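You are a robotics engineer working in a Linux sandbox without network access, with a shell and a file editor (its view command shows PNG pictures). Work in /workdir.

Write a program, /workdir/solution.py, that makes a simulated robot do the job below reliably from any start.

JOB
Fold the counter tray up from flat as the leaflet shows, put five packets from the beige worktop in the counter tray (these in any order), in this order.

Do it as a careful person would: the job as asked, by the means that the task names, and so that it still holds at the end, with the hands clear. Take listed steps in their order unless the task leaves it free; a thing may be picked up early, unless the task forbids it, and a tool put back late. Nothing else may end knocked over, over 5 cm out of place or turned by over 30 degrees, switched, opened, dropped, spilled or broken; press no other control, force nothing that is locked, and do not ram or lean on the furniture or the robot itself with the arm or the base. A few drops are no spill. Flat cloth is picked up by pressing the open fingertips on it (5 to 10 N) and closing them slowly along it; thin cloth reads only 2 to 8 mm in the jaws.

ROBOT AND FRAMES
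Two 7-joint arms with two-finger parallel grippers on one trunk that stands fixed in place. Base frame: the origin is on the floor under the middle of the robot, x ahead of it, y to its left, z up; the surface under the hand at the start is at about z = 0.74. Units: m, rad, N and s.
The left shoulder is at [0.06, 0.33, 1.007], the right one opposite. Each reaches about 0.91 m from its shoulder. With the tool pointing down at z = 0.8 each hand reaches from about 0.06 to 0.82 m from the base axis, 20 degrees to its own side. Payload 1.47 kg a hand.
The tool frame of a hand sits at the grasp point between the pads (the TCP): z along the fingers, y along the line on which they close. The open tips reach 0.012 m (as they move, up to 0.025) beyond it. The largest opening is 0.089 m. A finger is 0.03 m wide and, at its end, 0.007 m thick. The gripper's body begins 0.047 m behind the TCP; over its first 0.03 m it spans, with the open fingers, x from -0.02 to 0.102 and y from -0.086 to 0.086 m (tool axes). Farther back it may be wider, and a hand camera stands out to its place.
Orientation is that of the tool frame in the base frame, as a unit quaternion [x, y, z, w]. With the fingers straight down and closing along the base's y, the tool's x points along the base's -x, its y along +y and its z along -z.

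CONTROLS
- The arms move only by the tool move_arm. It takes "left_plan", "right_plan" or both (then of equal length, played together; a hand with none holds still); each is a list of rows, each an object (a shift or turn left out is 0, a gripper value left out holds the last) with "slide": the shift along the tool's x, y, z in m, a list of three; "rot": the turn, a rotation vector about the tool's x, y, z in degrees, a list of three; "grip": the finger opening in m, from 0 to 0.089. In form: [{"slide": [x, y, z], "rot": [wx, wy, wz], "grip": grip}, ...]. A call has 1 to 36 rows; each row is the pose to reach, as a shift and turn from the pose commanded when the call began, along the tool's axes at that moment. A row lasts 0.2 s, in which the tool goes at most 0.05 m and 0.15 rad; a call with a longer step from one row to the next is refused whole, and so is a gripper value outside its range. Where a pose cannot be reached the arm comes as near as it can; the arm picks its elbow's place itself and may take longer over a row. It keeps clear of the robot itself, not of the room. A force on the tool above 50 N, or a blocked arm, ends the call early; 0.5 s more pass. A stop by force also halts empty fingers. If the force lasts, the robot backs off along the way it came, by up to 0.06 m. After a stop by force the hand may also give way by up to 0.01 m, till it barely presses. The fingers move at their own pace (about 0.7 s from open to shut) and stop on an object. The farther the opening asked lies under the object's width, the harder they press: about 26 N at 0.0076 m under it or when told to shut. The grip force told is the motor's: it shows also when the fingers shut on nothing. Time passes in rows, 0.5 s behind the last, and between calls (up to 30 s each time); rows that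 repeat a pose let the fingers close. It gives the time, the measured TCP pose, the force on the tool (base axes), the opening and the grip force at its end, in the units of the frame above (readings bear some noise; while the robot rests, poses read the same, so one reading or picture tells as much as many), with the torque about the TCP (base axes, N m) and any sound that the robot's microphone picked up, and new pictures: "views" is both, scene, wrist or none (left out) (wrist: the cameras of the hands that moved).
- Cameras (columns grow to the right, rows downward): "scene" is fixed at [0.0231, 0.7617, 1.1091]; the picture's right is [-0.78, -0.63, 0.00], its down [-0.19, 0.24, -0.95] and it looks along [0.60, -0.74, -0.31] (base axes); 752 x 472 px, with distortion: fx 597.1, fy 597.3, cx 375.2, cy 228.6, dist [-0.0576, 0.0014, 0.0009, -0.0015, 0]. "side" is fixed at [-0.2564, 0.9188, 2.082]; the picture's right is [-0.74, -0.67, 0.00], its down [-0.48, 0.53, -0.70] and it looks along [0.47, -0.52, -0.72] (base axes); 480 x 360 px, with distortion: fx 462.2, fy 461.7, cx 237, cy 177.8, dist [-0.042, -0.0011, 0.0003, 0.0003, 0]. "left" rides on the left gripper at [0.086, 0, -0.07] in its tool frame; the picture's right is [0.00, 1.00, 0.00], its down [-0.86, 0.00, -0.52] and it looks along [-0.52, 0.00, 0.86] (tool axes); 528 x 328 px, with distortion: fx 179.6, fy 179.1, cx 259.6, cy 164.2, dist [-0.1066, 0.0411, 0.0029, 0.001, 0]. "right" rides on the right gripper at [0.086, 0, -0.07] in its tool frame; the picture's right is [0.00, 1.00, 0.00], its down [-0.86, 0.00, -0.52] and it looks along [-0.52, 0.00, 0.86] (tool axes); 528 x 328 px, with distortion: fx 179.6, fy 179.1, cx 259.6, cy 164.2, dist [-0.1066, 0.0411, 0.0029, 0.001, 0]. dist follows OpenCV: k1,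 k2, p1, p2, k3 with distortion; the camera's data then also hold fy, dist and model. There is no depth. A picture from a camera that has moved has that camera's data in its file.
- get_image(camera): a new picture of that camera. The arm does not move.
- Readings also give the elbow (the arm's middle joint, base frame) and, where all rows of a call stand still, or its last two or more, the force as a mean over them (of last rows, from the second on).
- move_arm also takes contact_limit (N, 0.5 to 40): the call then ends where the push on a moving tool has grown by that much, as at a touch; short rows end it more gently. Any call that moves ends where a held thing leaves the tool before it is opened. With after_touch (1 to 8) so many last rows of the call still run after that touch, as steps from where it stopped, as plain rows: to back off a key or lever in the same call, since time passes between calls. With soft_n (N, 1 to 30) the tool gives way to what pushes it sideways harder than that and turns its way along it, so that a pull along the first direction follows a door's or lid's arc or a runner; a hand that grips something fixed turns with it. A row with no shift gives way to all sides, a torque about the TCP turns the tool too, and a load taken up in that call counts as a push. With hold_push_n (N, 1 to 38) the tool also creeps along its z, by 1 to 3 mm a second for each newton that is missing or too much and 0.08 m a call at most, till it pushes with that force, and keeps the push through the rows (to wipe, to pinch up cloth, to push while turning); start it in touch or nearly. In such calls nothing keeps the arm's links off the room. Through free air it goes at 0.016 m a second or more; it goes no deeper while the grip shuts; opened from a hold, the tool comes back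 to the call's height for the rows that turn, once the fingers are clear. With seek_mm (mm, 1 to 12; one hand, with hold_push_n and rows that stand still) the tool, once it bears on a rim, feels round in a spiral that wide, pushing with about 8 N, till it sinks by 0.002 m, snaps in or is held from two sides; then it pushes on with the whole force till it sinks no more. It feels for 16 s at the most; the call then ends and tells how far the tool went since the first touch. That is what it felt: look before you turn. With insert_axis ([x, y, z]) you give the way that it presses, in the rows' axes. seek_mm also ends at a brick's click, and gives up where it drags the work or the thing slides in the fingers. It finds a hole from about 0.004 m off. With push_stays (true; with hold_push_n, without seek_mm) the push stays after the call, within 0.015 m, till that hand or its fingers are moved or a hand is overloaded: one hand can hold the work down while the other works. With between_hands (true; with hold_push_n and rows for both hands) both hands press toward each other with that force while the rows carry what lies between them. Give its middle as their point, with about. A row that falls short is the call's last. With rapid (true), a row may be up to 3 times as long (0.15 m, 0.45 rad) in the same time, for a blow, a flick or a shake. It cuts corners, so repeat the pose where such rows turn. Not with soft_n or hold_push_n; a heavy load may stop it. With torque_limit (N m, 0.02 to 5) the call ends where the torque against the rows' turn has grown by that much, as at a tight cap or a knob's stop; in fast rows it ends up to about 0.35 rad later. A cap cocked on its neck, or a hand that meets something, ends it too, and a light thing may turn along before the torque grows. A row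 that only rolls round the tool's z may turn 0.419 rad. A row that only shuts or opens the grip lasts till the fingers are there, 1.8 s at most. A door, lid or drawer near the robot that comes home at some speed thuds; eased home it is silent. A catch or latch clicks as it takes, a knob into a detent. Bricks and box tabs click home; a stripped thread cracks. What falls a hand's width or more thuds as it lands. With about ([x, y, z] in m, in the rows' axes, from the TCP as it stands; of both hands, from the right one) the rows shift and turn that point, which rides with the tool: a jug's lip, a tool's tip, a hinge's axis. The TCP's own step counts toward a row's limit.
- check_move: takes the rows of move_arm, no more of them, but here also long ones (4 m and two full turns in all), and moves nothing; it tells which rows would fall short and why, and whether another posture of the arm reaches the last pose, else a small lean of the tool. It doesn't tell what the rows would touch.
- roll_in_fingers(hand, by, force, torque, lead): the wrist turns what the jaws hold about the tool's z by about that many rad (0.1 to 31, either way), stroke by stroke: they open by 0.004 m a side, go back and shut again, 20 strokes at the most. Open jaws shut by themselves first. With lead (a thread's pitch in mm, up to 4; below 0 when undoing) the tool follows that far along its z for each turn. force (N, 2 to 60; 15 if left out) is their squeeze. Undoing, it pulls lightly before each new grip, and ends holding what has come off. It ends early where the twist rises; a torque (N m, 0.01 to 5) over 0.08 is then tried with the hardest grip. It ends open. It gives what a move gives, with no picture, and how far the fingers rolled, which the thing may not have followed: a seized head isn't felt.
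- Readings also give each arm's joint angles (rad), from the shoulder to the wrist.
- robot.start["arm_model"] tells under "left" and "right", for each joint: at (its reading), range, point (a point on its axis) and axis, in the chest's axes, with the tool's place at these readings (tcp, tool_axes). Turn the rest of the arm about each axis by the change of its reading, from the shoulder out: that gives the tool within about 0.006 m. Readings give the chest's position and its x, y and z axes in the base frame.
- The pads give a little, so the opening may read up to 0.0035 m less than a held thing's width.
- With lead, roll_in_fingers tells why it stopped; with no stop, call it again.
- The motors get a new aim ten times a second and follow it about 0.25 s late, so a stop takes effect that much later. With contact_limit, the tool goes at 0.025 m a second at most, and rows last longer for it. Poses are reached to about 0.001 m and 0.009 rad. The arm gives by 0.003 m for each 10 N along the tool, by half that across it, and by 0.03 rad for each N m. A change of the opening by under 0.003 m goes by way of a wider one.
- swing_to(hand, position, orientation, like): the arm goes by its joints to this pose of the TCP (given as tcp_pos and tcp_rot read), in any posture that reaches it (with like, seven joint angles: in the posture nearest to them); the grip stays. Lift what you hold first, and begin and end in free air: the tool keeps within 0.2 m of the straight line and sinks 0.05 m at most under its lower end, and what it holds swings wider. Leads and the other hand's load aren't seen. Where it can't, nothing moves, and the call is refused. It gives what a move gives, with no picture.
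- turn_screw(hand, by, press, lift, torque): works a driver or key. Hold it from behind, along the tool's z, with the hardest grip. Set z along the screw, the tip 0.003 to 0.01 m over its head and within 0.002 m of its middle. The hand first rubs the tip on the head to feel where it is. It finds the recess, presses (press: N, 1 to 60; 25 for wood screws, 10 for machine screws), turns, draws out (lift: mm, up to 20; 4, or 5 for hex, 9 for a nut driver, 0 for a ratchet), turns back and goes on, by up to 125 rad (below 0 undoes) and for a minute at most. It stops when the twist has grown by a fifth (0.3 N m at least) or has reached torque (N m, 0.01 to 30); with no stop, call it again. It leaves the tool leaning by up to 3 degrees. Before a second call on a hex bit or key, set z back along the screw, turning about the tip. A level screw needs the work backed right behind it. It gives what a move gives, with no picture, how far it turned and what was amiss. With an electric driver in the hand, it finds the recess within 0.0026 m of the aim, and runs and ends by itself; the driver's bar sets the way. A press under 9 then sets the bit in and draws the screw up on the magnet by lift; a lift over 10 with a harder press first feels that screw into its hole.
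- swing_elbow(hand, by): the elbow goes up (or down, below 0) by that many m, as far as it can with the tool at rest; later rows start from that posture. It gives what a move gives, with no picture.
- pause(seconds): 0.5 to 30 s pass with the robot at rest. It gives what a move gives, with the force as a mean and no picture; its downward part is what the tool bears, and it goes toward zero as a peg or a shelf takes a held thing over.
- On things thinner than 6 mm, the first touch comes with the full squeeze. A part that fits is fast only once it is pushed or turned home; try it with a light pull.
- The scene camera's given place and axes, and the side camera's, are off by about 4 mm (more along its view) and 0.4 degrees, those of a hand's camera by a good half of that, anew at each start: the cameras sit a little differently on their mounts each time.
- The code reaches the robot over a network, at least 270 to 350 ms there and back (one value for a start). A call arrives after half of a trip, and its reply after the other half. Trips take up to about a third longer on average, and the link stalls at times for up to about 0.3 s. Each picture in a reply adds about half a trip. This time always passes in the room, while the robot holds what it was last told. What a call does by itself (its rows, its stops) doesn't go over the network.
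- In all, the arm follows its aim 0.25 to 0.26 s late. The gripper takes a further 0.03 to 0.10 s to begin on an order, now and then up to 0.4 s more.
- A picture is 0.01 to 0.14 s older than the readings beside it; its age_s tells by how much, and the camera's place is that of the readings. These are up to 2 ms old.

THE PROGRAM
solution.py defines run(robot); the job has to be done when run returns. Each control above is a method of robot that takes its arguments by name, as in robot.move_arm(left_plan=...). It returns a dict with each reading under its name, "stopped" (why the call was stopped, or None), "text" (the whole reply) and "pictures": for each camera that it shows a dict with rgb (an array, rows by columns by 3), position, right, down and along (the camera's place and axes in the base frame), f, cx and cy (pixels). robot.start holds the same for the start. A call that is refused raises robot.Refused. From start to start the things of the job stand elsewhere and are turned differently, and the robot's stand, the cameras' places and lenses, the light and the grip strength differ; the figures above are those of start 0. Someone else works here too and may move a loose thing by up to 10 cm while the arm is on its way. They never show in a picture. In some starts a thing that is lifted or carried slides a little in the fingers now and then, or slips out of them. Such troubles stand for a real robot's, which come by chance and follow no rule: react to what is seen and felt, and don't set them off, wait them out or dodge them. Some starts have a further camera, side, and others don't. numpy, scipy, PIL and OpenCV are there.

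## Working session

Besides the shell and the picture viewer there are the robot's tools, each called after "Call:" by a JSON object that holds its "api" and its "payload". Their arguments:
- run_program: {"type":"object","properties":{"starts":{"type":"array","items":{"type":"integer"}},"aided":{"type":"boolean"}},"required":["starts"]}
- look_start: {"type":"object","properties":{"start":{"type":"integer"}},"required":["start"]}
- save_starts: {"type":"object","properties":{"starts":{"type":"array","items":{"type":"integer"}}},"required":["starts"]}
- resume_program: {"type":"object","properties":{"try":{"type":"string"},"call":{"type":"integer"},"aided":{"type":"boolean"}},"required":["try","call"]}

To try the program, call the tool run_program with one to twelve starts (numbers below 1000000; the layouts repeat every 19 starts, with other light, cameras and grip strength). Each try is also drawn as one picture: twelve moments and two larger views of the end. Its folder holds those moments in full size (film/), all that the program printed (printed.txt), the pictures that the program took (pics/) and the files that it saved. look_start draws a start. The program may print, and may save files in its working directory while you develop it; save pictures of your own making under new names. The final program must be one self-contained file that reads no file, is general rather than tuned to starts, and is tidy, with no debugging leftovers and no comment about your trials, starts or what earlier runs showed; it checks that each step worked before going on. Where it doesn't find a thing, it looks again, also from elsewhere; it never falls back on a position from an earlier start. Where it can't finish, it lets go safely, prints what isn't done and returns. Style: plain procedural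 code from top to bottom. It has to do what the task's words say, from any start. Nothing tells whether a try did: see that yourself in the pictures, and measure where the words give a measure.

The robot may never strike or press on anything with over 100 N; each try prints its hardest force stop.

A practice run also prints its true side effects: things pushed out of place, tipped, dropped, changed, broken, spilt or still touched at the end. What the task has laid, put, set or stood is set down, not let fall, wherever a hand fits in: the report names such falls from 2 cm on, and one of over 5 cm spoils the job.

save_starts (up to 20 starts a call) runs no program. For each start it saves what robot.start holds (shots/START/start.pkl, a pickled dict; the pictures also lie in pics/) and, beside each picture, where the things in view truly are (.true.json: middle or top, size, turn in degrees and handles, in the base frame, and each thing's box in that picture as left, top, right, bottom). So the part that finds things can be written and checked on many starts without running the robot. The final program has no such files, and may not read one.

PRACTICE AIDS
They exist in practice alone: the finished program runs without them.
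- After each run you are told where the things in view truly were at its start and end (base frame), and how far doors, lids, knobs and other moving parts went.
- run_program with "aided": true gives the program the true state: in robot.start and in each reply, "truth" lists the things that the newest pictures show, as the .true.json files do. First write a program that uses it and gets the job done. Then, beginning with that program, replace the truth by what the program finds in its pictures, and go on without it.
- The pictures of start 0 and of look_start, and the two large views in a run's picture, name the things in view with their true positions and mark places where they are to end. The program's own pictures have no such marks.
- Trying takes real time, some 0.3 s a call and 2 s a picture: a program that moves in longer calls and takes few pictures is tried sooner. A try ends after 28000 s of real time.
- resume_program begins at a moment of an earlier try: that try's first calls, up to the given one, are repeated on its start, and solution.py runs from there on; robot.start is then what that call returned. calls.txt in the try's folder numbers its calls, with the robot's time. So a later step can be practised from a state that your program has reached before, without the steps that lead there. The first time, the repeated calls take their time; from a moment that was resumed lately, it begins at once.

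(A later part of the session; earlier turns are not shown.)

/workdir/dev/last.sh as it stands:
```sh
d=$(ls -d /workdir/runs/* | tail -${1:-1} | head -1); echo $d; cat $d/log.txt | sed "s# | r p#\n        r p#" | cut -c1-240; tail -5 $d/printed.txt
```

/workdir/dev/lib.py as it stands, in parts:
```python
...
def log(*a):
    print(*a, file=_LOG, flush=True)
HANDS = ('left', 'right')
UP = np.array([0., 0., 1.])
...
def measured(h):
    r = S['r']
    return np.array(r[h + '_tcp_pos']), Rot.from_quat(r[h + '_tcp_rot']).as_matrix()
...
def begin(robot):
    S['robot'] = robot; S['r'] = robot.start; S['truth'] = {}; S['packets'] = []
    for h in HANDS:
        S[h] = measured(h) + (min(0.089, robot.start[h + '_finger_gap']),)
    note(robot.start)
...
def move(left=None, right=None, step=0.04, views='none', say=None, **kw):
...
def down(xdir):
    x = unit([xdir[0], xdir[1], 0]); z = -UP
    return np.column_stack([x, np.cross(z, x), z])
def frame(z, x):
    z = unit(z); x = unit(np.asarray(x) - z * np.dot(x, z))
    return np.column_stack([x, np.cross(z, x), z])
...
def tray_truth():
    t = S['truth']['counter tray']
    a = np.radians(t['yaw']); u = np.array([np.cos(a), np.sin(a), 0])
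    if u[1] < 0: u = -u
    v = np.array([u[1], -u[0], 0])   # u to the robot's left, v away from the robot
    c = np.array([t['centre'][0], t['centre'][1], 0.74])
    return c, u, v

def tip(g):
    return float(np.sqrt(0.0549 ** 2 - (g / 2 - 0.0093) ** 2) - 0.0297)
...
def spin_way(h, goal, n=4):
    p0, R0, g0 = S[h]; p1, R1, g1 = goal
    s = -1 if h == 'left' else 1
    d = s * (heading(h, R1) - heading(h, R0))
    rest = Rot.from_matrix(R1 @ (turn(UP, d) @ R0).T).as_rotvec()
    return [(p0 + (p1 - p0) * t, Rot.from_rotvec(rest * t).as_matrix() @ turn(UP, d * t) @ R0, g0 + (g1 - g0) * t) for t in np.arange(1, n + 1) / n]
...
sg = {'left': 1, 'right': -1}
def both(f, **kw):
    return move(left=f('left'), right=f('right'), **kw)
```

Call:
{"api": "run_program", "payload": {"starts": [11], "aided": true}}

```text
start 11: the program ran to its end; ended at 57 s after 30 calls; force stops 0; side effects: none; picture: runs/012_start11/film.png
truly, at the start (base frame, m): counter tray middle [0.554, -0.014, 0.741], turned -92.0 degrees; packet middle [0.693, 0.258, 0.76], turned -98.0 degrees; counter tray inside top [0.558, -0.014, 0.743], turned -92.0 degrees; packet middle [0.473, 0.312, 0.76], turned -98.0 degrees; packet middle [0.448, -0.35, 0.76], turned -110.0 degrees; packet middle [0.69, -0.396, 0.76], turned -114.0 degrees; packet middle [0.385, 0.3, 0.76], turned -92.0 degrees; counter tray left front ear middle [0.457, 0.173, 0.741], turned to 0.0 degrees (shut 90.0, open 0.0); counter tray left wall top middle [0.56, 0.196, 0.741], turned to 0.0 degrees (shut 90.0, open 0.0); counter tray left inner wall middle [0.56, 0.225, 0.741], turned to 0.0 degrees (shut 90.0, open 0.0); counter tray left outer wall middle [0.559, 0.166, 0.741], turned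 to 0.0 degrees (shut 90.0, open 0.0); counter tray right front ear middle [0.447, -0.195, 0.741], turned to 0.0 degrees (shut 90.0, open 0.0); counter tray right wall top middle [0.548, -0.224, 0.741], turned to 0.0 degrees (shut 90.0, open 0.0); counter tray right outer wall middle [0.548, -0.194, 0.741], turned to 0.0 degrees (shut 90.0, open 0.0); counter tray right inner wall middle [0.547, -0.253, 0.741], turned to 0.0 degrees (shut 90.0, open 0.0); counter tray left back ear middle [0.661, 0.167, 0.741], turned to 0.0 degrees (shut 90.0, open 0.0)
truly, at the end (base frame, m): counter tray middle [0.58, -0.016, 0.741], turned -90.0 degrees; packet middle [0.693, 0.258, 0.76], turned -98.0 degrees; counter tray inside top [0.584, -0.016, 0.743], turned -90.0 degrees; packet middle [0.473, 0.312, 0.76], turned -98.0 degrees; packet middle [0.448, -0.35, 0.76], turned -110.0 degrees; packet middle [0.69, -0.396, 0.76], turned -114.0 degrees; packet middle [0.385, 0.3, 0.76], turned -92.0 degrees; counter tray right front ear middle [0.48, -0.201, 0.746], turned to 0.1 degrees (shut 90.0, open 0.0); counter tray left front ear middle [0.477, 0.167, 0.746], turned to 0.1 degrees (shut 90.0, open 0.0); counter tray left wall top middle [0.579, 0.194, 0.742], turned to -0.0 degrees (shut 90.0, open 0.0); counter tray left inner wall middle [0.579, 0.223, 0.742], turned to -0.0 degrees (shut 90.0, open 0.0); counter tray left outer wall middle [0.579, 0.164, 0.742], turned to 0.1 degrees (shut 90.0, open 0.0); counter tray right wall top middle [0.582, -0.226, 0.742], turned to -0.0 degrees (shut 90.0, open 0.0); counter tray right inner wall middle [0.582, -0.255, 0.742], turned to -0.0 degrees (shut 90.0, open 0.0); counter tray right outer wall middle [0.582, -0.196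, 0.742], turned to 0.1 degrees (shut 90.0, open 0.0); counter tray left back ear middle [0.681, 0.169, 0.742], turned to 0.2 degrees (shut 90.0, open 0.0)
truly, parts that move: counter tray left front ear turns from 90 (shut) to 0 (open) degrees: 0 at the start, 0 to 0.1 on the way, 0.1 at the end; counter tray left wall top turns from 90 (shut) to 0 (open) degrees: 0 at the start, 0 to 0 on the way, -0 at the end; counter tray left inner wall turns from 90 (shut) to 0 (open) degrees: 0 at the start, 0 to 0 on the way, -0 at the end; counter tray left outer wall turns from 90 (shut) to 0 (open) degrees: 0 at the start, 0 to 0.2 on the way, 0.1 at the end; counter tray right front ear turns from 90 (shut) to 0 (open) degrees: 0 at the start, 0 to 0.1 on the way, 0.1 at the end; counter tray right wall top turns from 90 (shut) to 0 (open) degrees: 0 at the start, 0 to 0 on the way, -0 at the end; counter tray right outer wall turns from 90 (shut) to 0 (open) degrees: 0 at the start, 0 to 0.2 on the way, 0.1 at the end; counter tray right inner wall turns from 90 (shut) to 0 (open) degrees: 0 at the start, 0 to 0 on the way, -0 at the end
```

```bash
cd /workdir; dev/last.sh | cut -c1-260
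```

```text
/workdir/runs/012_start11
[spin] t=7.9 l p [0.5122 0.208  0.9401] err [0.5 0.4 0.1] f [ 0.6  0.4 -0.1] tq [0.05, 0.0, -0.02] gap 0.0889/0
        r p [ 0.4954 -0.2318  0.9403] err [-1.   0.3  0.3] f [ 0.3 -0.3 -0.3] tq [0.01, -0.01, 0.0] gap 0.0887/0  
  look   tray [0.554, -0.014, 0.741] -92.0 tilt 0
[press] t=13.2 l p [0.4661 0.1    0.7536] err [1.  0.8 4. ] f [-0.7  2.5  7.8] tq [0.09, 0.12, -0.05] gap 0.0892/0
        r p [ 0.4579 -0.1217  0.7536] err [ 0.5 -1.   4. ] f [-4.3 -2.5 11.1] tq [-0.06, 0.14, -0.05] gap 0.0894/0  
[pinch] t=14.9 l p [0.469  0.0992 0.7579] err [-0.5  0.2  8.9] f [-8.2  3.6 18.9] tq [0.16, 0.15, -0.01] gap 0.0768/12
        r p [ 0.462  -0.1206  0.7581] err [0.2 0.2 9.1] f [-7.  -4.9 20.1] tq [-0.12, 0.21, 0.05] gap 0.0766/12  
[lift] t=16.5 l p [0.4799 0.0981 0.7664] err [ 3.  -0.7  5.2] f [ 2.1 -0.4  7.4] tq [0.01, -0.28, -0.03] gap 0.0735/2
        r p [ 0.4713 -0.1207  0.7648] err [2.1 0.4 3.6] f [ 0.9 -0.1  6.1] tq [-0.06, -0.24, 0.08] gap 0.0730/1  
      fw=4.9 tray [0.558, -0.014, 0.741] -92.0 tilt 0
[away] t=18.4 l p [0.4649 0.0997 0.8068] err [-0.5  0.5  1. ] f [-0.2 -0.2 -0.3] tq [-0.03, 0.01, 0.02] gap 0.0874/0
        r p [ 0.456  -0.1207  0.8058] err [-1.7  0.  -0. ] f [ 0.1 -0.5  0.6] tq [0.01, 0.01, 0.0] gap 0.0882/0  
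      fw=4.9 tray [0.558, -0.014, 0.741] -91.0 tilt 0
  look  fw=4.9 tray [0.558, -0.014, 0.741] -91.0 tilt 0
[press] t=23.2 l p [0.4683 0.0977 0.7538] err [1.2 0.1 4.2] f [-0.9  1.4  7.3] tq [0.07, 0.15, -0.07] gap 0.0888/3
        r p [ 0.4628 -0.1217  0.7534] err [-0.5  0.7  3.8] f [-3.  -0.5  8.4] tq [-0.02, 0.12, -0.02] gap 0.0893/2  
[pinch] t=25.4 l p [0.472  0.0973 0.7578] err [ 0.5 -0.2  8.8] f [-8.   4.7 20.7] tq [0.12, 0.17, 0.01] gap 0.0772/16
        r p [ 0.4678 -0.1218  0.7579] err [0.1 0.6 8.9] f [-6.7 -3.  19.7] tq [-0.04, -0.03, 0.04] gap 0.0774/16  
[lift] t=27.1 l p [0.4819 0.0968 0.7671] err [ 2.9 -0.6  5.9] f [-3.1  2.8 10.1] tq [0.03, -0.5, -0.07] gap 0.0757/9
        r p [ 0.4771 -0.1217  0.7675] err [2.  0.9 6.3] f [-1.1 -2.7 10.8] tq [0.02, -0.31, 0.02] gap 0.0751/8  
      fw=27.5 tray [0.564, -0.015, 0.741] -91.0 tilt 0
[away] t=29.7 l p [0.4676 0.098  0.8041] err [ 0.2  0.4 -1.7] f [-0.9  0.7  0.8] tq [-0.04, -0.01, 0.0] gap 0.0875/0
        r p [ 0.4637 -0.122   0.8046] err [ 0.1  0.4 -1.2] f [ 0.6  0.2 -0.1] tq [-0.04, 0.0, 0.02] gap 0.0885/0  
      fw=9.6 tray [0.575, -0.015, 0.741] -91.0 tilt 0
  look  fw=9.6 tray [0.575, -0.015, 0.741] -91.0 tilt 0
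[press] t=36.1 l p [0.6706 0.093  0.7539] err [ 0.9 -0.4  4.3] f [-0.4  0.4  5. ] tq [-0.01, 0.06, -0.01] gap 0.0884/2
        r p [ 0.6665 -0.1265  0.7537] err [0.6 0.1 4.1] f [-0.9 -0.4  5.4] tq [-0.02, 0.19, 0.02] gap 0.0889/2  
[pinch] t=37.7 l p [0.67   0.0931 0.7587] err [ 4.7 -0.3  9.7] f [4.  1.4 9.5] tq [0.02, 0.14, 0.06] gap 0.0753/7
        r p [ 0.6663 -0.1269  0.7583] err [ 4.8 -0.4  9.3] f [ 2.3 -1.  12. ] tq [-0.08, 0.44, 0.02] gap 0.0757/8  
   WHY stopped in row 4 (left hand): the held thing left the tool; the commanded pose is now the measured one
[lift] t=39.4 l p [0.6616 0.0926 0.7639] err [ 3.7 -1.   2.7] f [ 0.1 -0.5  2.5] tq [0.01, 0.14, 0.01] gap 0.0732/1
        r p [ 0.658  -0.1265  0.7639] err [ 4.  -0.1  2.7] f [1.5 0.7 1. ] tq [-0.03, 0.1, -0.01] gap 0.0810/0 stopped in row 4 (left hand): the held thing left the tool 
       tray [0.578, -0.016, 0.741] -90.0 tilt 0
[away] t=41.5 l p [0.6691 0.0933 0.8034] err [-0.3 -0.1 -2.4] f [ 0.1 -0.3 -0.7] tq [-0.01, -0.03, 0.01] gap 0.0881/0
        r p [ 0.6636 -0.1273  0.8049] err [-2.  -0.7 -0.9] f [0.6 0.9 0.7] tq [-0.02, -0.01, -0.02] gap 0.0883/0  
       tray [0.58, -0.016, 0.741] -89.0 tilt 0
  look   tray [0.58, -0.016, 0.741] -89.0 tilt 0
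[press] t=46.5 l p [0.6718 0.0959 0.7537] err [0.9 0.3 4.1] f [-2.3  0.3  7.5] tq [0.0, 0.29, -0.06] gap 0.0889/3
        r p [ 0.6748 -0.1243  0.7535] err [0.1 0.1 3.9] f [-2.5 -1.8  8.2] tq [-0.08, 0.15, 0.02] gap 0.0890/3  
[pinch] t=48.7 l p [0.6715 0.0957 0.7586] err [5.  0.2 9.6] f [ 3.9 -0.6 13. ] tq [0.1, 0.54, -0.02] gap 0.0765/10
        r p [ 0.6753 -0.1244  0.7588] err [5.  0.  9.8] f [ 2.7 -1.3 12. ] tq [-0.02, 0.34, 0.02] gap 0.0749/8  
[lift] t=50.4 l p [0.6617 0.0946 0.7637] err [ 2.7 -0.8  2.5] f [0.  0.6 2.8] tq [0.17, 0.12, 0.01] gap 0.0736/1
        r p [ 0.6661 -0.1239  0.7637] err [3.2 0.7 2.5] f [-0.4 -0.7  2.6] tq [-0.1, 0.12, 0.01] gap 0.0738/2 stopped in row 4 (left hand): the held thing left the tool 
       tray [0.583, -0.017, 0.741] -89.0 tilt 0
[away] t=52.9 l p [0.6704 0.0975 0.8046] err [-0.2  1.9 -1.2] f [ 0.8 -0.3  0.9] tq [0.03, 0.04, 0.05] gap 0.0876/0
        r p [ 0.6736 -0.1258  0.8031] err [-0.8 -1.4 -2.7] f [0.6 0.2 0.4] tq [0.0, 0.0, 0.0] gap 0.0874/0  
       tray [0.58, -0.016, 0.741] -90.0 tilt 0
[apart] t=56.2 l p [0.5129 0.2062 0.9398] err [ 1.2 -1.4 -0.2] f [ 0.4 -0.3 -0.5] tq [-0.04, -0.02, 0.02] gap 0.0000/23
        r p [ 0.4956 -0.2312  0.9388] err [-0.8  0.9 -1.2] f [-0.7  0.5  0.7] tq [-0.03, 0.0, -0.01] gap 0.0000/22  
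       tray [0.58, -0.016, 0.741] -90.0 tilt 0
```

```bash
cd /workdir; ls; ls dev runs; cat dev/lib.py; cat dev/e6.py
```

```text
dev
pics
runs
shots
solution.py
start0
tmp
dev:
e0.py
e1.py
e2.py
e3.py
e4.py
e5.py
e6.py
kin.py
last.sh
lib.py
tile.py
topview.py

runs:
002_start13
003_start13
004_start13
005_start13
006_start13
007_start13
008_start13
009_start13
010_start13
011_start13
012_start11
import numpy as np, cv2
from scipy.spatial.transform import Rotation as Rot
np.set_printoptions(precision=4, suppress=True, linewidth=200)
S = {}
_LOG = open('log.txt', 'w')
def log(*a):
    print(*a, file=_LOG, flush=True)
HANDS = ('left', 'right')
UP = np.array([0., 0., 1.])

def unit(v):
    v = np.asarray(v, float); return v / np.linalg.norm(v)
def turn(axis, deg):
    return Rot.from_rotvec(unit(axis) * np.radians(deg)).as_matrix()
def measured(h):
    r = S['r']
    return np.array(r[h + '_tcp_pos']), Rot.from_quat(r[h + '_tcp_rot']).as_matrix()
def force(h):
    return np.array(S['r'][h + '_contact_force'])
def begin(robot):
    S['robot'] = robot; S['r'] = robot.start; S['truth'] = {}; S['packets'] = []
    for h in HANDS:
        S[h] = measured(h) + (min(0.089, robot.start[h + '_finger_gap']),)
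    note(robot.start)
def note(r):
    if r.get('truth'):
        tr = r['truth']
        if isinstance(tr, dict): tr = tr.get('things', tr)
        S['packets'] = [t for t in tr if t['name'] == 'packet']
        S['seen'] = set()
        for t in tr:
            S['truth'][t['name']] = t; S['seen'].add(t['name'])
def angles():
    return ' '.join('%s=%s' % (''.join(w[0] for w in n.split()[2:]), t['now']) for n, t in sorted(S['truth'].items()) if 'now' in t and n in S['seen'] and abs(t['now']) > 0.25) + ' tray %s %s tilt %s' % (S['truth']['counter tray']['centre'], S['truth']['counter tray']['yaw'], S['truth']['counter tray']['tilt'])
def between(a, b, t):
    w = Rot.from_matrix(a[1].T @ b[1]).as_rotvec()
    return (a[0] + t * (b[0] - a[0]), a[1] @ Rot.from_rotvec(w * t).as_matrix(), a[2] + t * (b[2] - a[2]))
def steps(a, b, step, rstep=0.14):
    ang = Rot.from_matrix(a[1].T @ b[1]).magnitude()
    return max(1, int(np.ceil(max(np.linalg.norm(b[0] - a[0]) / step, ang / rstep))))
def move(left=None, right=None, step=0.04, views='none', say=None, **kw):
    ways = {h: w for h, w in (('left', left), ('right', right)) if w is not None}
    ways = {h: ([w] if isinstance(w, tuple) else list(w)) for h, w in ways.items()}
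    n = max(len(w) for w in ways.values())
    for h in ways:
        ways[h] = [S[h]] + ways[h] + [ways[h][-1]] * (n - len(ways[h]))
    path = {h: [] for h in ways}
    for i in range(n):
        k = max(steps(w[i], w[i + 1], step) for w in ways.values())
        for h, w in ways.items():
            path[h] += [between(w[i], w[i + 1], (j + 1) / k) for j in range(k)]
    total = len(next(iter(path.values())))
    for i in range(0, total, 36):
        plans = {}
        for h in ways:
            p0, R0, _ = S[h]
            plans[h + '_plan'] = [{'slide': (R0.T @ (p - p0)).tolist(), 'rot': np.degrees(Rot.from_matrix(R0.T @ R).as_rotvec()).tolist(), 'grip': float(np.clip(g, 0, 0.089))} for p, R, g in path[h][i:i + 36]]
        last = i + 36 >= total
        r = S['robot'].move_arm(views=views if last else 'none', **plans, **kw)
        S['r'] = r; note(r)
        for h in ways:
            rows = [S[h]] + path[h][i:i + 36]
            S[h] = rows[-1]
            why = r['stopped'] or ''
            if why and why[-60:] not in S.setdefault('whys', set()):
                S['whys'].add(why[-60:]); log('   WHY', why)
            if "on the row's line" in why:
                k = int(why.split('row ')[1].split()[0])
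                a, b = rows[k - 1], rows[k]
                d = b[0] - a[0]
                t = (measured(h)[0] - a[0]) @ d / max(d @ d, 1e-12)
                S[h] = (a[0] + d * t,) + between(a, b, np.clip(t, 0, 1))[1:2] + (b[2],)
            elif why or 'hold_push_n' in kw or 'soft_n' in kw:
                S[h] = measured(h) + (S[h][2],)
        if r['stopped']: break
    if say is not None:
        log('[%s] t=%.1f' % (say, r['time']), ' | '.join('%s p %s err %s f %s tq %s gap %.4f/%.0f' % (h[0], measured(h)[0], np.round((measured(h)[0] - path[h][-1][0]) * 1000, 1), force(h), r[h + '_torque'], r[h + '_finger_gap'], r[h + '_gripper_force']) for h in ways), (r['stopped'] or '').replace('the force on the tool changed by as much as was asked','TOUCH').split(';')[0][:150], extra(r))
        if views != 'none' and r.get('truth'): log('     ', angles())
    return r
def extra(r):
    keys = ('time', 'left_', 'right_', 'chest')
    return ' / '.join(l for l in r['text'].split('\n') if not l.startswith(keys) and 'joints allow' not in l and not l.startswith('stopped in'))[:400]
def down(xdir):
    x = unit([xdir[0], xdir[1], 0]); z = -UP
    return np.column_stack([x, np.cross(z, x), z])
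def frame(z, x):
    z = unit(z); x = unit(np.asarray(x) - z * np.dot(x, z))
    return np.column_stack([x, np.cross(z, x), z])
def look(cam='scene', say=''):
    r = S['robot'].get_image(camera=cam); note(r)
    if r.get('truth'): log('  look', say, angles())
    return r['pictures'][cam]
def tray_truth():
    t = S['truth']['counter tray']
    a = np.radians(t['yaw']); u = np.array([np.cos(a), np.sin(a), 0])
    if u[1] < 0: u = -u
    v = np.array([u[1], -u[0], 0])   # u to the robot's left, v away from the robot
    c = np.array([t['centre'][0], t['centre'][1], 0.74])
    return c, u, v

def tip(g):
    return float(np.sqrt(0.0549 ** 2 - (g / 2 - 0.0093) ** 2) - 0.0297)
def heading(h, R):
    """Unwrapped direction of the tool's x: 0 is away from the robot, positive is toward the other hand."""
    s = -1 if h == 'left' else 1
    a = s * np.degrees(np.arctan2(R[1, 0], R[0, 0]))
    return a + 360 if a < -140 else a
def spin_way(h, goal, n=4):
    p0, R0, g0 = S[h]; p1, R1, g1 = goal
    s = -1 if h == 'left' else 1
    d = s * (heading(h, R1) - heading(h, R0))
    rest = Rot.from_matrix(R1 @ (turn(UP, d) @ R0).T).as_rotvec()
    return [(p0 + (p1 - p0) * t, Rot.from_rotvec(rest * t).as_matrix() @ turn(UP, d * t) @ R0, g0 + (g1 - g0) * t) for t in np.arange(1, n + 1) / n]
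def meanforce(h, sec=1.0):
    r = S['robot'].pause(seconds=sec); S['r'] = r
    return force(h)

def at_tip(p, R, g):
    return (p - R[:, 2] * tip(g), R, g)
sg = {'left': 1, 'right': -1}
def both(f, **kw):
    return move(left=f('left'), right=f('right'), **kw)
L = 0.0535
def up(p, z):
    return (p[0] + UP * z, p[1], p[2])
def prelift(side, name):
    look()
    c, u, v = tray_truth()
    th0 = S['truth']['counter tray %s wall' % name]['now'] if 'counter tray %s wall' % name in S['truth'] else 0
    out = v * side
    R0 = {'left': down(u), 'right': down(-u)}
    ax = np.cross(out, UP)
    d = 0.028
    piv = {h: c + u * 0.11 * sg[h] + out * (0.0765 - d) + UP * 0.003 for h in HANDS}
    def pose(h, dz, phi, g, gc=None):
        R = turn(ax, phi) @ R0[h]
        yo = R[:, 1] * np.sign(R[:, 1] @ out)
        return (piv[h] + UP * dz + yo * g / 2 - R[:, 2] * tip(g), R, g if gc is None else gc)
    both(lambda h: pose(h, 0.05, -1.6, 0.088))
    both(lambda h: pose(h, 0.004, -1.6, 0.088))
    both(lambda h: [pose(h, -0.005, -1.6, 0.088)] * 2, step=0.004, say='press')
    both(lambda h: [pose(h, -0.009, -1.6, 0.079, 0.073)] * 4, say='pinch')
    both(lambda h: [pose(h, -0.009, phi, 0.078, 0.073) for phi in (3, 8, 13, 17)], say='lift', views='scene')
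    both(lambda h: [pose(h, -0.003, 10, 0.08, 0.088), pose(h, 0.0, 5, 0.088), pose(h, 0.01, 5, 0.088), pose(h, 0.05, 0, 0.088)], say='away', views='scene')
def run(robot):
    begin(robot)
    c, u, v = tray_truth()
    both(lambda h: spin_way(h, (c + u * 0.22 * sg[h] - v * 0.05 + UP * 0.2, down(u * sg[h]), 0.088), 6), say='spin')
    for side, name in ((-1, 'front'), (1, 'back')):
        prelift(side, name)
        prelift(side, name)
    both(lambda h: (c + u * 0.22 * sg[h] - v * 0.05 + UP * 0.2, down(u * sg[h]), 0.0), say='apart', views='both')
```

View /workdir/start0/pics/000_scene.png

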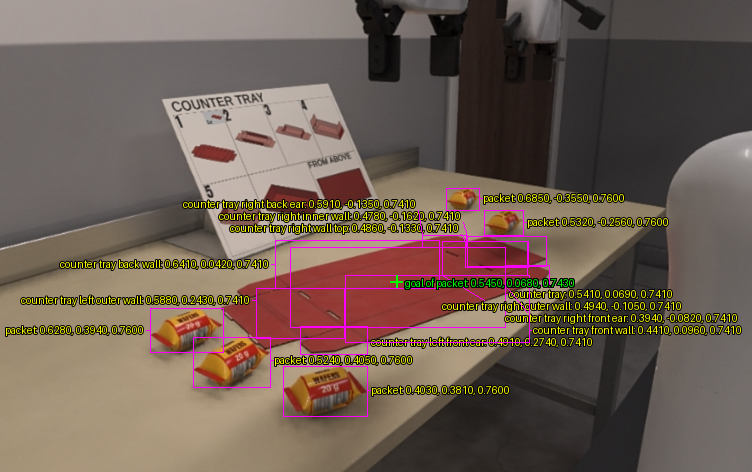

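```bash
cd /workdir; cat dev/topview.py dev/last.sh dev/kin.py; ls shots/0/pics tmp; python -c "
import json
d=json.load(open('shots/0/pics/000_scene.true.json'))
print(json.dumps(d)[:2500])"; pip list 2>/dev/null | head -30
```

```text
import sys,cv2,numpy as np,json,glob
def proj(cam,P):
    P=np.asarray(P,float)-np.array(cam['position'])
    x=P@np.array(cam['right']);y=P@np.array(cam['down']);z=P@np.array(cam['along'])
    z=np.maximum(z,1e-3);x=x/z;y=y/z
    k1,k2,p1,p2,k3=cam['dist'];r2=x*x+y*y
    d=1+k1*r2+k2*r2*r2+k3*r2**3
    xd=x*d+2*p1*x*y+p2*(r2+2*x*x);yd=y*d+p1*(r2+2*y*y)+2*p2*x*y
    u=cam['f']*xd+cam['cx'];v=cam['fy']*yd+cam['cy']
    u=np.where(r2>(4 if cam['f']<300 else 1.2),-100,u)
    return u,v
def top(png,c,u,v,ur,vr,res,z):
    cam=json.load(open(png[:-4]+'.json'));im=cv2.imread(png)
    U,V=np.meshgrid(np.arange(ur[1],ur[0],-res),np.arange(vr[1],vr[0],-res))
    P=c+U[...,None]*u+V[...,None]*v;P[...,2]=z
    a,b=proj(cam,P)
    return cv2.remap(im,a.astype('f'),b.astype('f'),cv2.INTER_CUBIC)
if __name__=='__main__':
    ims=[]
    for s in range(19):
        im=top(f'shots/{s}/pics/000_scene.png',np.zeros(3),np.array([0,1.,0]),np.array([1.,0,0]),(-.6,.6),(.2,1.0),0.003,0.742)
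        cv2.putText(im,str(s),(4,20),0,0.7,(0,255,255),2)
        for x in np.arange(.2,1,.1): cv2.line(im,(0,int((1-x)/.003)),(8,int((1-x)/.003)),(0,255,0))
        ims.append(im)
    ims.append(im*0)
    cv2.imwrite('tmp/tops.png',np.vstack([np.hstack(ims[i:i+4]) for i in range(0,20,4)]))
d=$(ls -d /workdir/runs/* | tail -${1:-1} | head -1); echo $d; cat $d/log.txt | sed "s# | r p#\n        r p#" | cut -c1-240; tail -5 $d/printed.txt
import pickle, numpy as np
from scipy.spatial.transform import Rotation as Rot
M = pickle.load(open('/workdir/shots/13/start.pkl', 'rb'))['arm_model']
CH = np.array([0, 0, 1.007])
def fk(h, q):
    m = M[h]; R = np.eye(3); t = np.zeros(3); pts = []; axs = []
    for i in range(7):
        p = R @ np.array(m['point'][i]) + t; a = R @ np.array(m['axis'][i]); a /= np.linalg.norm(a)
        pts.append(p + CH); axs.append(a)
        Q = Rot.from_rotvec(a * (q[i] - m['at'][i])).as_matrix()
        R = Q @ R; t = Q @ (t - p) + p
    return R @ np.array(m['tcp']) + t + CH, R @ np.array(m['tool_axes']).T, np.array(pts), np.array(axs)
def ik(h, q, p, R, it=60):
    q = np.array(q, float); rg = np.array(M[h]['range'])
    for _ in range(it):
        pp, RR, pts, axs = fk(h, q)
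        e = np.r_[p - pp, Rot.from_matrix(R @ RR.T).as_rotvec() * 0.3]
        if np.linalg.norm(e) < 1e-4: break
        J = np.vstack([np.cross(axs, pp - pts).T, axs.T * 0.3])
        dq = J.T @ np.linalg.solve(J @ J.T + 1e-4 * np.eye(6), e)
        q = np.clip(q + dq * min(1, 0.3 / np.abs(dq).max()), rg[:, 0], rg[:, 1])
    return q, np.linalg.norm(e)
if __name__ == '__main__':
    np.set_printoptions(precision=4, suppress=True)
    for h, q in (('left', [0.358, 0.517, -0.206, 1.756, 0.133, 0.881, -3.06]), ('right', [0.913, 0.367, -0.215, 2.285, 0.161, 0.504, -2.553])):
        p, R, pts, axs = fk(h, q); print(p, R, pts, sep='\n')
shots/0/pics:
000_left.json
000_left.png
000_left.true.json
000_right.json
000_right.png
000_right.true.json
000_scene.json
000_scene.png
000_scene.true.json
000_side.json
000_side.png
000_side.true.json

tmp:
a.png
all_a.png
all_b.png
leaf.png
leaf.py
sum.py
tops.png
{"time_s": 0.0, "things": [{"name": "counter tray", "centre": [0.541, 0.069, 0.741], "size": [0.306, 0.153, 0.003], "yaw": -105.0, "tilt": 0, "foot_top_z": [0.74, 0.743], "box": [290, 247, 505, 327]}, {"name": "packet", "centre": [0.403, 0.381, 0.76], "size": [0.076, 0.044, 0.04], "yaw": -115.0, "tilt": 0, "foot_top_z": [0.74, 0.78], "box": [283, 366, 367, 416]}, {"name": "counter tray inside", "top": [0.545, 0.068, 0.743], "size": [0.262, 0.126], "yaw": -105.0}, {"name": "packet", "centre": [0.628, 0.394, 0.76], "size": [0.076, 0.044, 0.04], "yaw": -93.0, "tilt": 0, "foot_top_z": [0.74, 0.78], "box": [150, 308, 223, 352]}, {"name": "packet", "centre": [0.685, -0.355, 0.76], "size": [0.076, 0.044, 0.04], "yaw": -86.0, "tilt": 0, "foot_top_z": [0.74, 0.78], "box": [446, 188, 479, 210]}, {"name": "packet", "centre": [0.532, -0.256, 0.76], "size": [0.076, 0.044, 0.04], "yaw": -89.0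, "tilt": 0, "foot_top_z": [0.74, 0.78], "box": [484, 210, 523, 235]}, {"name": "packet", "centre": [0.524, 0.405, 0.76], "size": [0.076, 0.044, 0.04], "yaw": -85.0, "tilt": 0, "foot_top_z": [0.74, 0.78], "box": [193, 337, 270, 387]}, {"name": "counter tray right wall top", "centre": [0.486, -0.133, 0.741], "moves": "turns", "axis": [-0.97, 0.26, 0.0], "pivot": [0.487, -0.13, 0.741], "now": 0.0, "shut_open": [90.0, 0.0], "box": [465, 241, 528, 267]}, {"name": "counter tray right inner wall", "centre": [0.478, -0.162, 0.741], "handles": [[0.474, -0.179, 0.741]], "moves": "turns", "axis": [-0.97, 0.26, 0.0], "pivot": [0.485, -0.136, 0.741], "now": 0.0, "shut_open": [90.0, 0.0], "box": [467, 236, 546, 266]}, {"name": "counter tray right outer wall", "centre": [0.494, -0.105, 0.741], "moves": "turns", "axis": [-0.97, 0.26, 0.0], "pivot": [0.501, -0.079, 0.741], "now": 0.0, "shut_open": [90.0, 0.0], "box": [442, 241, 527, 275]}, {"name": "counter tray right front ear", "centre": [0.394, -0.082, 0.741], "handles": [[0.391, -0.112, 0.741]], "moves": "turns", "axis": [-0.97, 0.26, 0.0], "pivot": [0.402, -0.048, 0.741], "now": 0.0, "shut_open": [90.0, 0.0], "box": [505, 265, 549, 285]}, {"name": "counter tray right back ear", "centre": [0.591, -0.135, 0.741], "handles": [[0.579, -0.163, 0.741]], "moves": "turns", "axis": [-0.97, 0.26, 0.0], "pivot": [0.602, -0.103, 0.741], "now": 0.0, "shut_open": [90.0, 0.0], "box": [422, 235, 466, 247]}, {"name": "counter tray left front ear", "centre": [0.491, 0.274, 0.741], "handles": [[0.503, 0.302, 0.741]], "moves": "turns", "axis": [0.97, -0.26, 0.0],
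```

View /workdir/tmp/tops.png

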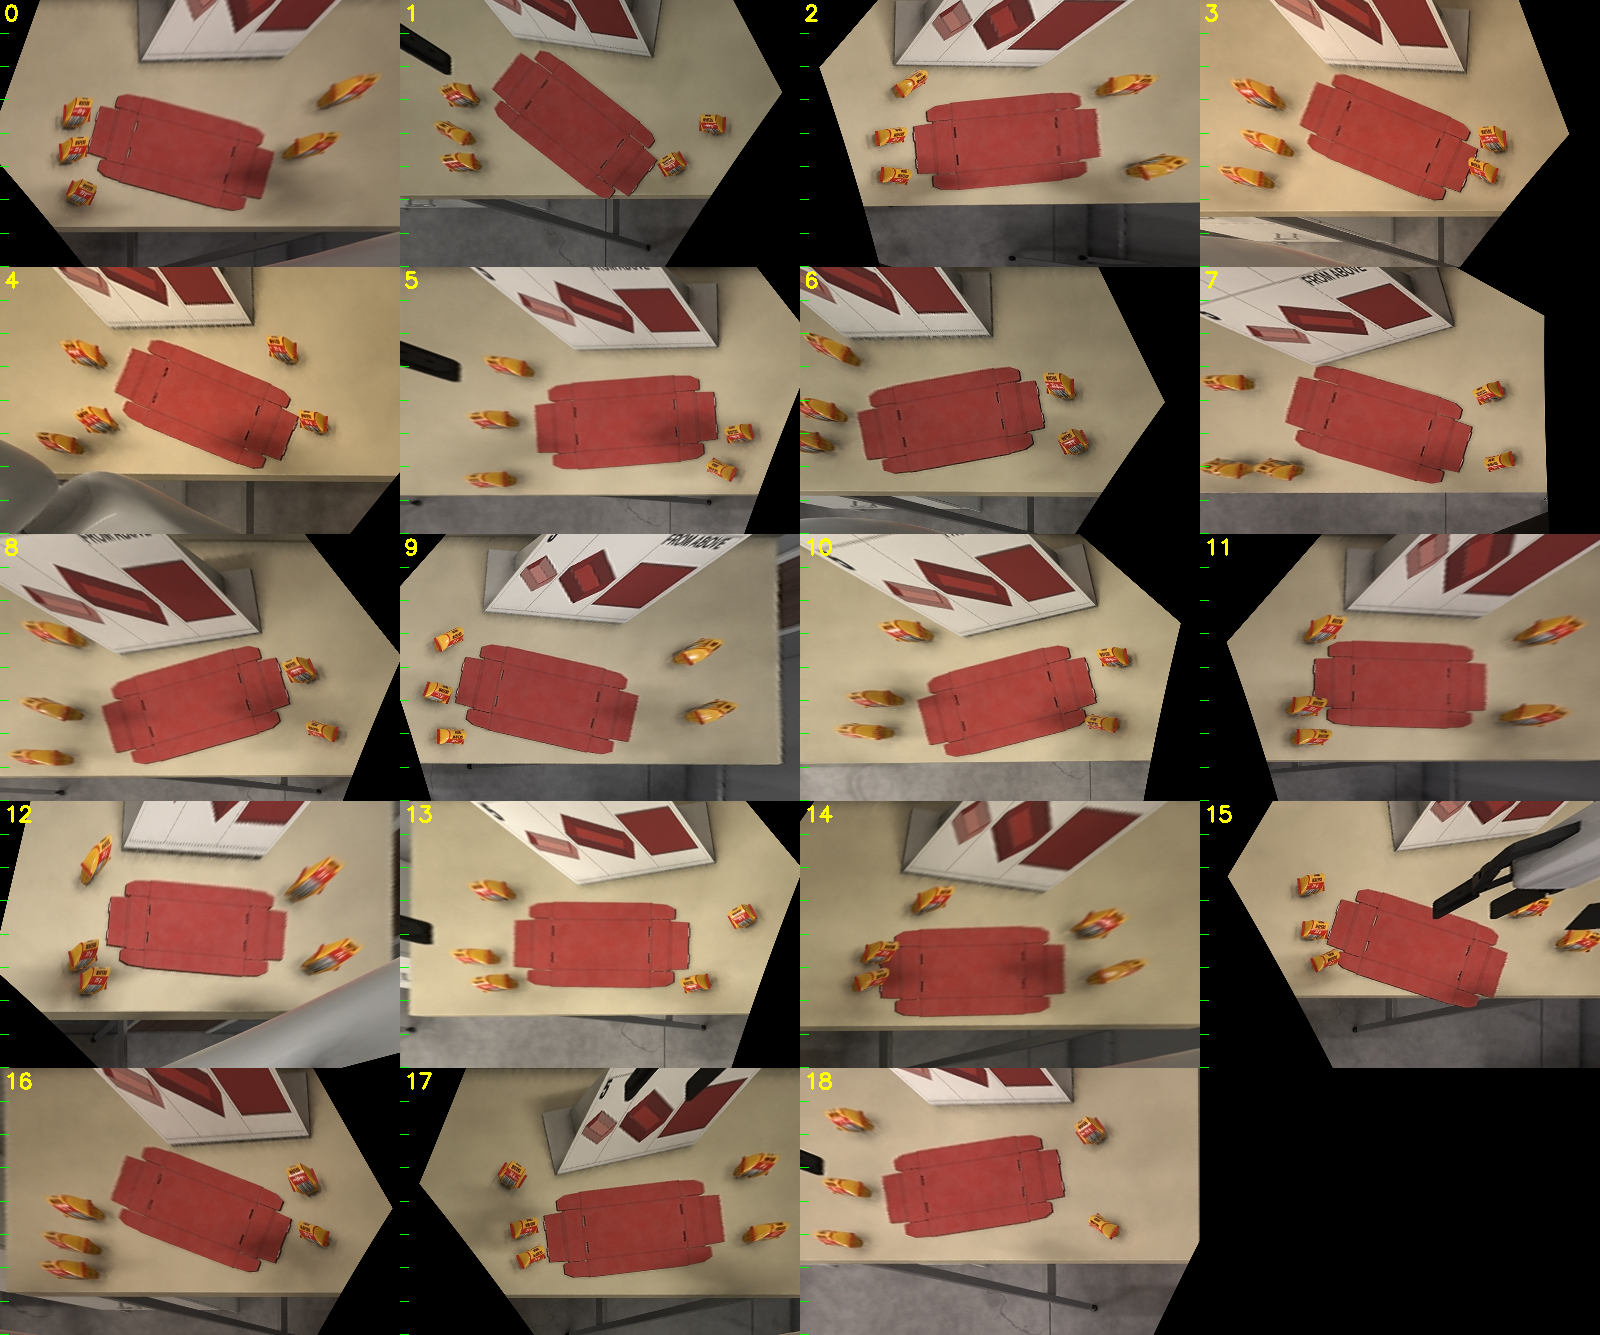

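```bash
cd /workdir; cat > tmp/sum2.py <<'E'
import json,glob,numpy as np
for s in range(19):
    T={};P={}
    for f in glob.glob(f'shots/{s}/pics/*.true.json'):
        for t in json.load(open(f))['things']:
            if t['name']=='packet': P[tuple(t['centre'])]=t
            else: T[t['name']]=t
    t=T['counter tray'];a=np.radians(t['yaw']);u=np.array([np.cos(a),np.sin(a)]);u*=np.sign(u[1]);v=np.array([u[1],-u[0]]);c=np.array(t['centre'][:2])
    cam=json.load(open(f'shots/{s}/pics/000_scene.json'))
    print(s,c,'yaw %.0f'%np.degrees(np.arctan2(v[1],v[0])),'cam',np.round(cam['position'],2),' '.join('(%.2f,%.2f,%.0f)'%((np.array(k[:2])-c)@u,(np.array(k[:2])-c)@v,(p['yaw']-t['yaw']+90)%180-90) for k,p in sorted(P.items(),key=lambda k:k[0][1])))
print(set(T))
E
python tmp/sum2.py; python -c "import mujoco" ; python -c "import matplotlib; print('mpl')"
```

```text
0 [0.541 0.069] yaw -15 cam [0.02 0.76 1.11] (-0.37,0.25,19) (-0.32,0.08,16) (0.27,-0.21,-10) (0.34,-0.00,12) (0.32,-0.10,20)
1 [0.637 0.084] yaw -38 cam [ 0.09 -0.71  1.31] (-0.35,0.25,35) (-0.33,0.09,69) (0.16,-0.29,46) (0.29,-0.14,57) (0.23,-0.23,10)
2 [ 0.56  -0.008] yaw 5 cam [0.35 0.82 1.13] (-0.36,-0.12,24) (-0.30,0.12,-8) (0.29,0.18,28) (0.36,-0.07,-11) (0.36,0.04,3)
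3 [0.597 0.04 ] yaw -23 cam [ 0.05 -0.64  1.11] (-0.32,0.10,28) (-0.33,0.01,2) (0.27,-0.16,7) (0.35,-0.04,25) (0.29,-0.28,16)
4 [ 0.581 -0.022] yaw -22 cam [-0.15 -0.95  1.32] (-0.34,0.06,14) (-0.18,0.22,19) (0.24,-0.17,48) (0.34,-0.01,26) (0.31,-0.27,15)
5 [ 0.54  -0.093] yaw 4 cam [ 0.25 -0.91  1.22] (-0.35,-0.07,7) (-0.29,-0.17,-28) (0.29,0.17,-11) (0.34,0.02,2) (0.36,-0.15,-1)
6 [0.536 0.137] yaw 11 cam [ 0.06 -0.67  1.14] (-0.36,-0.15,15) (-0.35,0.01,-12) (0.25,0.23,-32) (0.32,0.07,-13) (0.38,-0.01,0)
7 [0.528 0.044] yaw -16 cam [ 0.45 -0.9   1.25] (-0.39,-0.00,29) (-0.31,0.18,40) (0.20,-0.19,-2) (0.41,0.00,18) (0.34,-0.23,3)
8 [ 0.481 -0.005] yaw 16 cam [ 0.17 -0.87  1.13] (-0.36,-0.19,-32) (-0.34,-0.01,7) (0.28,0.27,-19) (0.35,0.07,-37) (0.42,-0.05,-19)
9 [0.517 0.157] yaw -13 cam [0.27 0.95 1.21] (-0.44,0.05,42) (-0.36,0.22,51) (0.27,-0.19,13) (0.34,0.09,40) (0.34,-0.07,-6)
10 [ 0.509 -0.016] yaw 14 cam [ 0.3  -0.9   1.15] (-0.37,0.03,-8) (-0.29,-0.15,-24) (0.19,0.25,-4) (0.33,0.09,-9) (0.39,0.00,-20)
11 [ 0.554 -0.014] yaw -2 cam [0.24 0.85 1.05] (-0.38,0.15,-22) (-0.34,-0.09,-18) (0.28,0.13,-6) (0.31,-0.18,0) (0.32,-0.09,-6)
12 [0.617 0.002] yaw -5 cam [-0.05  0.71  1.07] (-0.35,-0.09,-27) (-0.28,0.12,-25) (0.34,0.12,46) (0.31,-0.21,4) (0.35,-0.14,18)
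13 [0.585 0.008] yaw -1 cam [ 0.26 -0.89  1.24] (-0.44,0.08,30) (-0.31,-0.12,12) (0.28,-0.13,10) (0.29,0.14,11) (0.33,-0.05,0)
14 [0.482 0.109] yaw 1 cam [-0.01  1.17  1.22] (-0.36,-0.03,19) (-0.31,0.11,-36) (0.15,0.19,1) (0.30,0.04,-5) (0.33,-0.04,16)
15 [ 0.566 -0.051] yaw -18 cam [0.2  0.71 1.24] (-0.42,0.15,-2) (-0.25,0.20,11) (0.27,-0.14,41) (0.32,-0.06,11) (0.37,0.06,24)
16 [ 0.571 -0.002] yaw -21 cam [ 0.07 -0.79  1.11] (-0.37,0.04,1) (-0.29,0.17,42) (0.29,-0.13,26) (0.26,-0.23,11) (0.24,-0.30,24)
17 [ 0.522 -0.101] yaw 7 cam [0.08 0.63 1.23] (-0.35,-0.07,0) (-0.34,0.13,-15) (0.33,-0.06,19) (0.34,0.03,6) (0.36,0.19,-39)
18 [0.645 0.074] yaw 9 cam [ 0.1  -1.09  1.37] (-0.39,-0.20,-42) (-0.39,0.08,27) (0.29,0.22,2) (0.33,0.03,-15) (0.38,-0.11,-15)
{'counter tray back wall', 'counter tray right wall top', 'counter tray right inner wall', 'counter tray', 'counter tray left front ear', 'counter tray right front ear', 'counter tray inside', 'counter tray front wall', 'counter tray right back ear', 'counter tray right outer wall'}Traceback (most recent call last):
  File "<string>", line 1, in <module>
    import matplotlib; print('mpl')
    ^^^^^^^^^^^^^^^^^
ModuleNotFoundError: No module named 'matplotlib'
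```

```bash
cd /workdir; cat > dev/e7.py <<'E'

L = 0.0535
def pad_pose(h, q, out, lean, g, x):
    """Pose whose outer pad ends at q; the hand leans outward by lean degrees."""
    a = np.radians(lean)
    z = -UP * np.cos(a) - out * np.sin(a); yo = out * np.cos(a) - UP * np.sin(a)
    return (q - yo * g / 2 - z * tip(g), frame(z, x), g)
def run(robot):
    begin(robot)
    c, u, v = tray_truth()
    back = 'left' if v[1] > 0 else 'right'
    out = {h: v if h == back else -v for h in HANDS}
    g = 0.054
    dz = {h: 0.0 for h in HANDS}
    def P(h, r, z, lean, gg=g):
        return pad_pose(h, c + out[h] * r + UP * (z + dz[h]), out[h], lean, gg, u * sg[h])
    both(lambda h: spin_way(h, (c + u * 0.2 * sg[h] + out[h] * 0.08 + UP * 0.17, down(u * sg[h]), g), 6), say='spin')
    both(lambda h: P(h, 0.14, 0.10, 4.5), say='over')
    both(lambda h: P(h, 0.136, 0.006, 4.5), say='low', views='both')
    for h in HANDS:
        move(**{h: P(h, 0.136, -0.006, 4.5)}, step=0.002, contact_limit=3, say='touch')
        m = measured(h); dz[h] = m[0][2] - P(h, 0.136, 0.0005, 4.5)[0][2]; log('dz', dz[h])
        move(**{h: P(h, 0.136, 0.001, 4.5)}, say='up')
    both(lambda h: [P(h, 0.123, 0.0008, 4.5)] * 2, step=0.005, say='squeeze', views='scene')
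    both(lambda h: [P(h, 0.119, 0.0035, 1), P(h, 0.117, 0.0065, -3)], say='tilt', views='scene')
    def arc(h, th, lean, over, gg=g):
        a = np.radians(th)
        return P(h, 0.0765 + L * np.cos(a) - over, L * np.sin(a) - 0.002 - 0.008 * th / 70, lean, gg)
    both(lambda h: [arc(h, 12, 0, 0.015), arc(h, 20, 3, 0.014)], say='20', views='scene')
    both(lambda h: [arc(h, 30, 6, 0.012, 0.05), arc(h, 45, 10, 0.011, 0.045)], say='45', views='scene')
    both(lambda h: [arc(h, 58, 13, 0.011, 0.04), arc(h, 70, 16, 0.011, 0.035)], say='70', views='both')
    both(lambda h: [P(h, 0.11, 0.035, 12, 0.045), P(h, 0.135, 0.03, 8, 0.05), P(h, 0.14, 0.09, 8, 0.05)], say='release', views='both')
E
cat dev/lib.py dev/e7.py > solution.py
```

```text
(no output)
```

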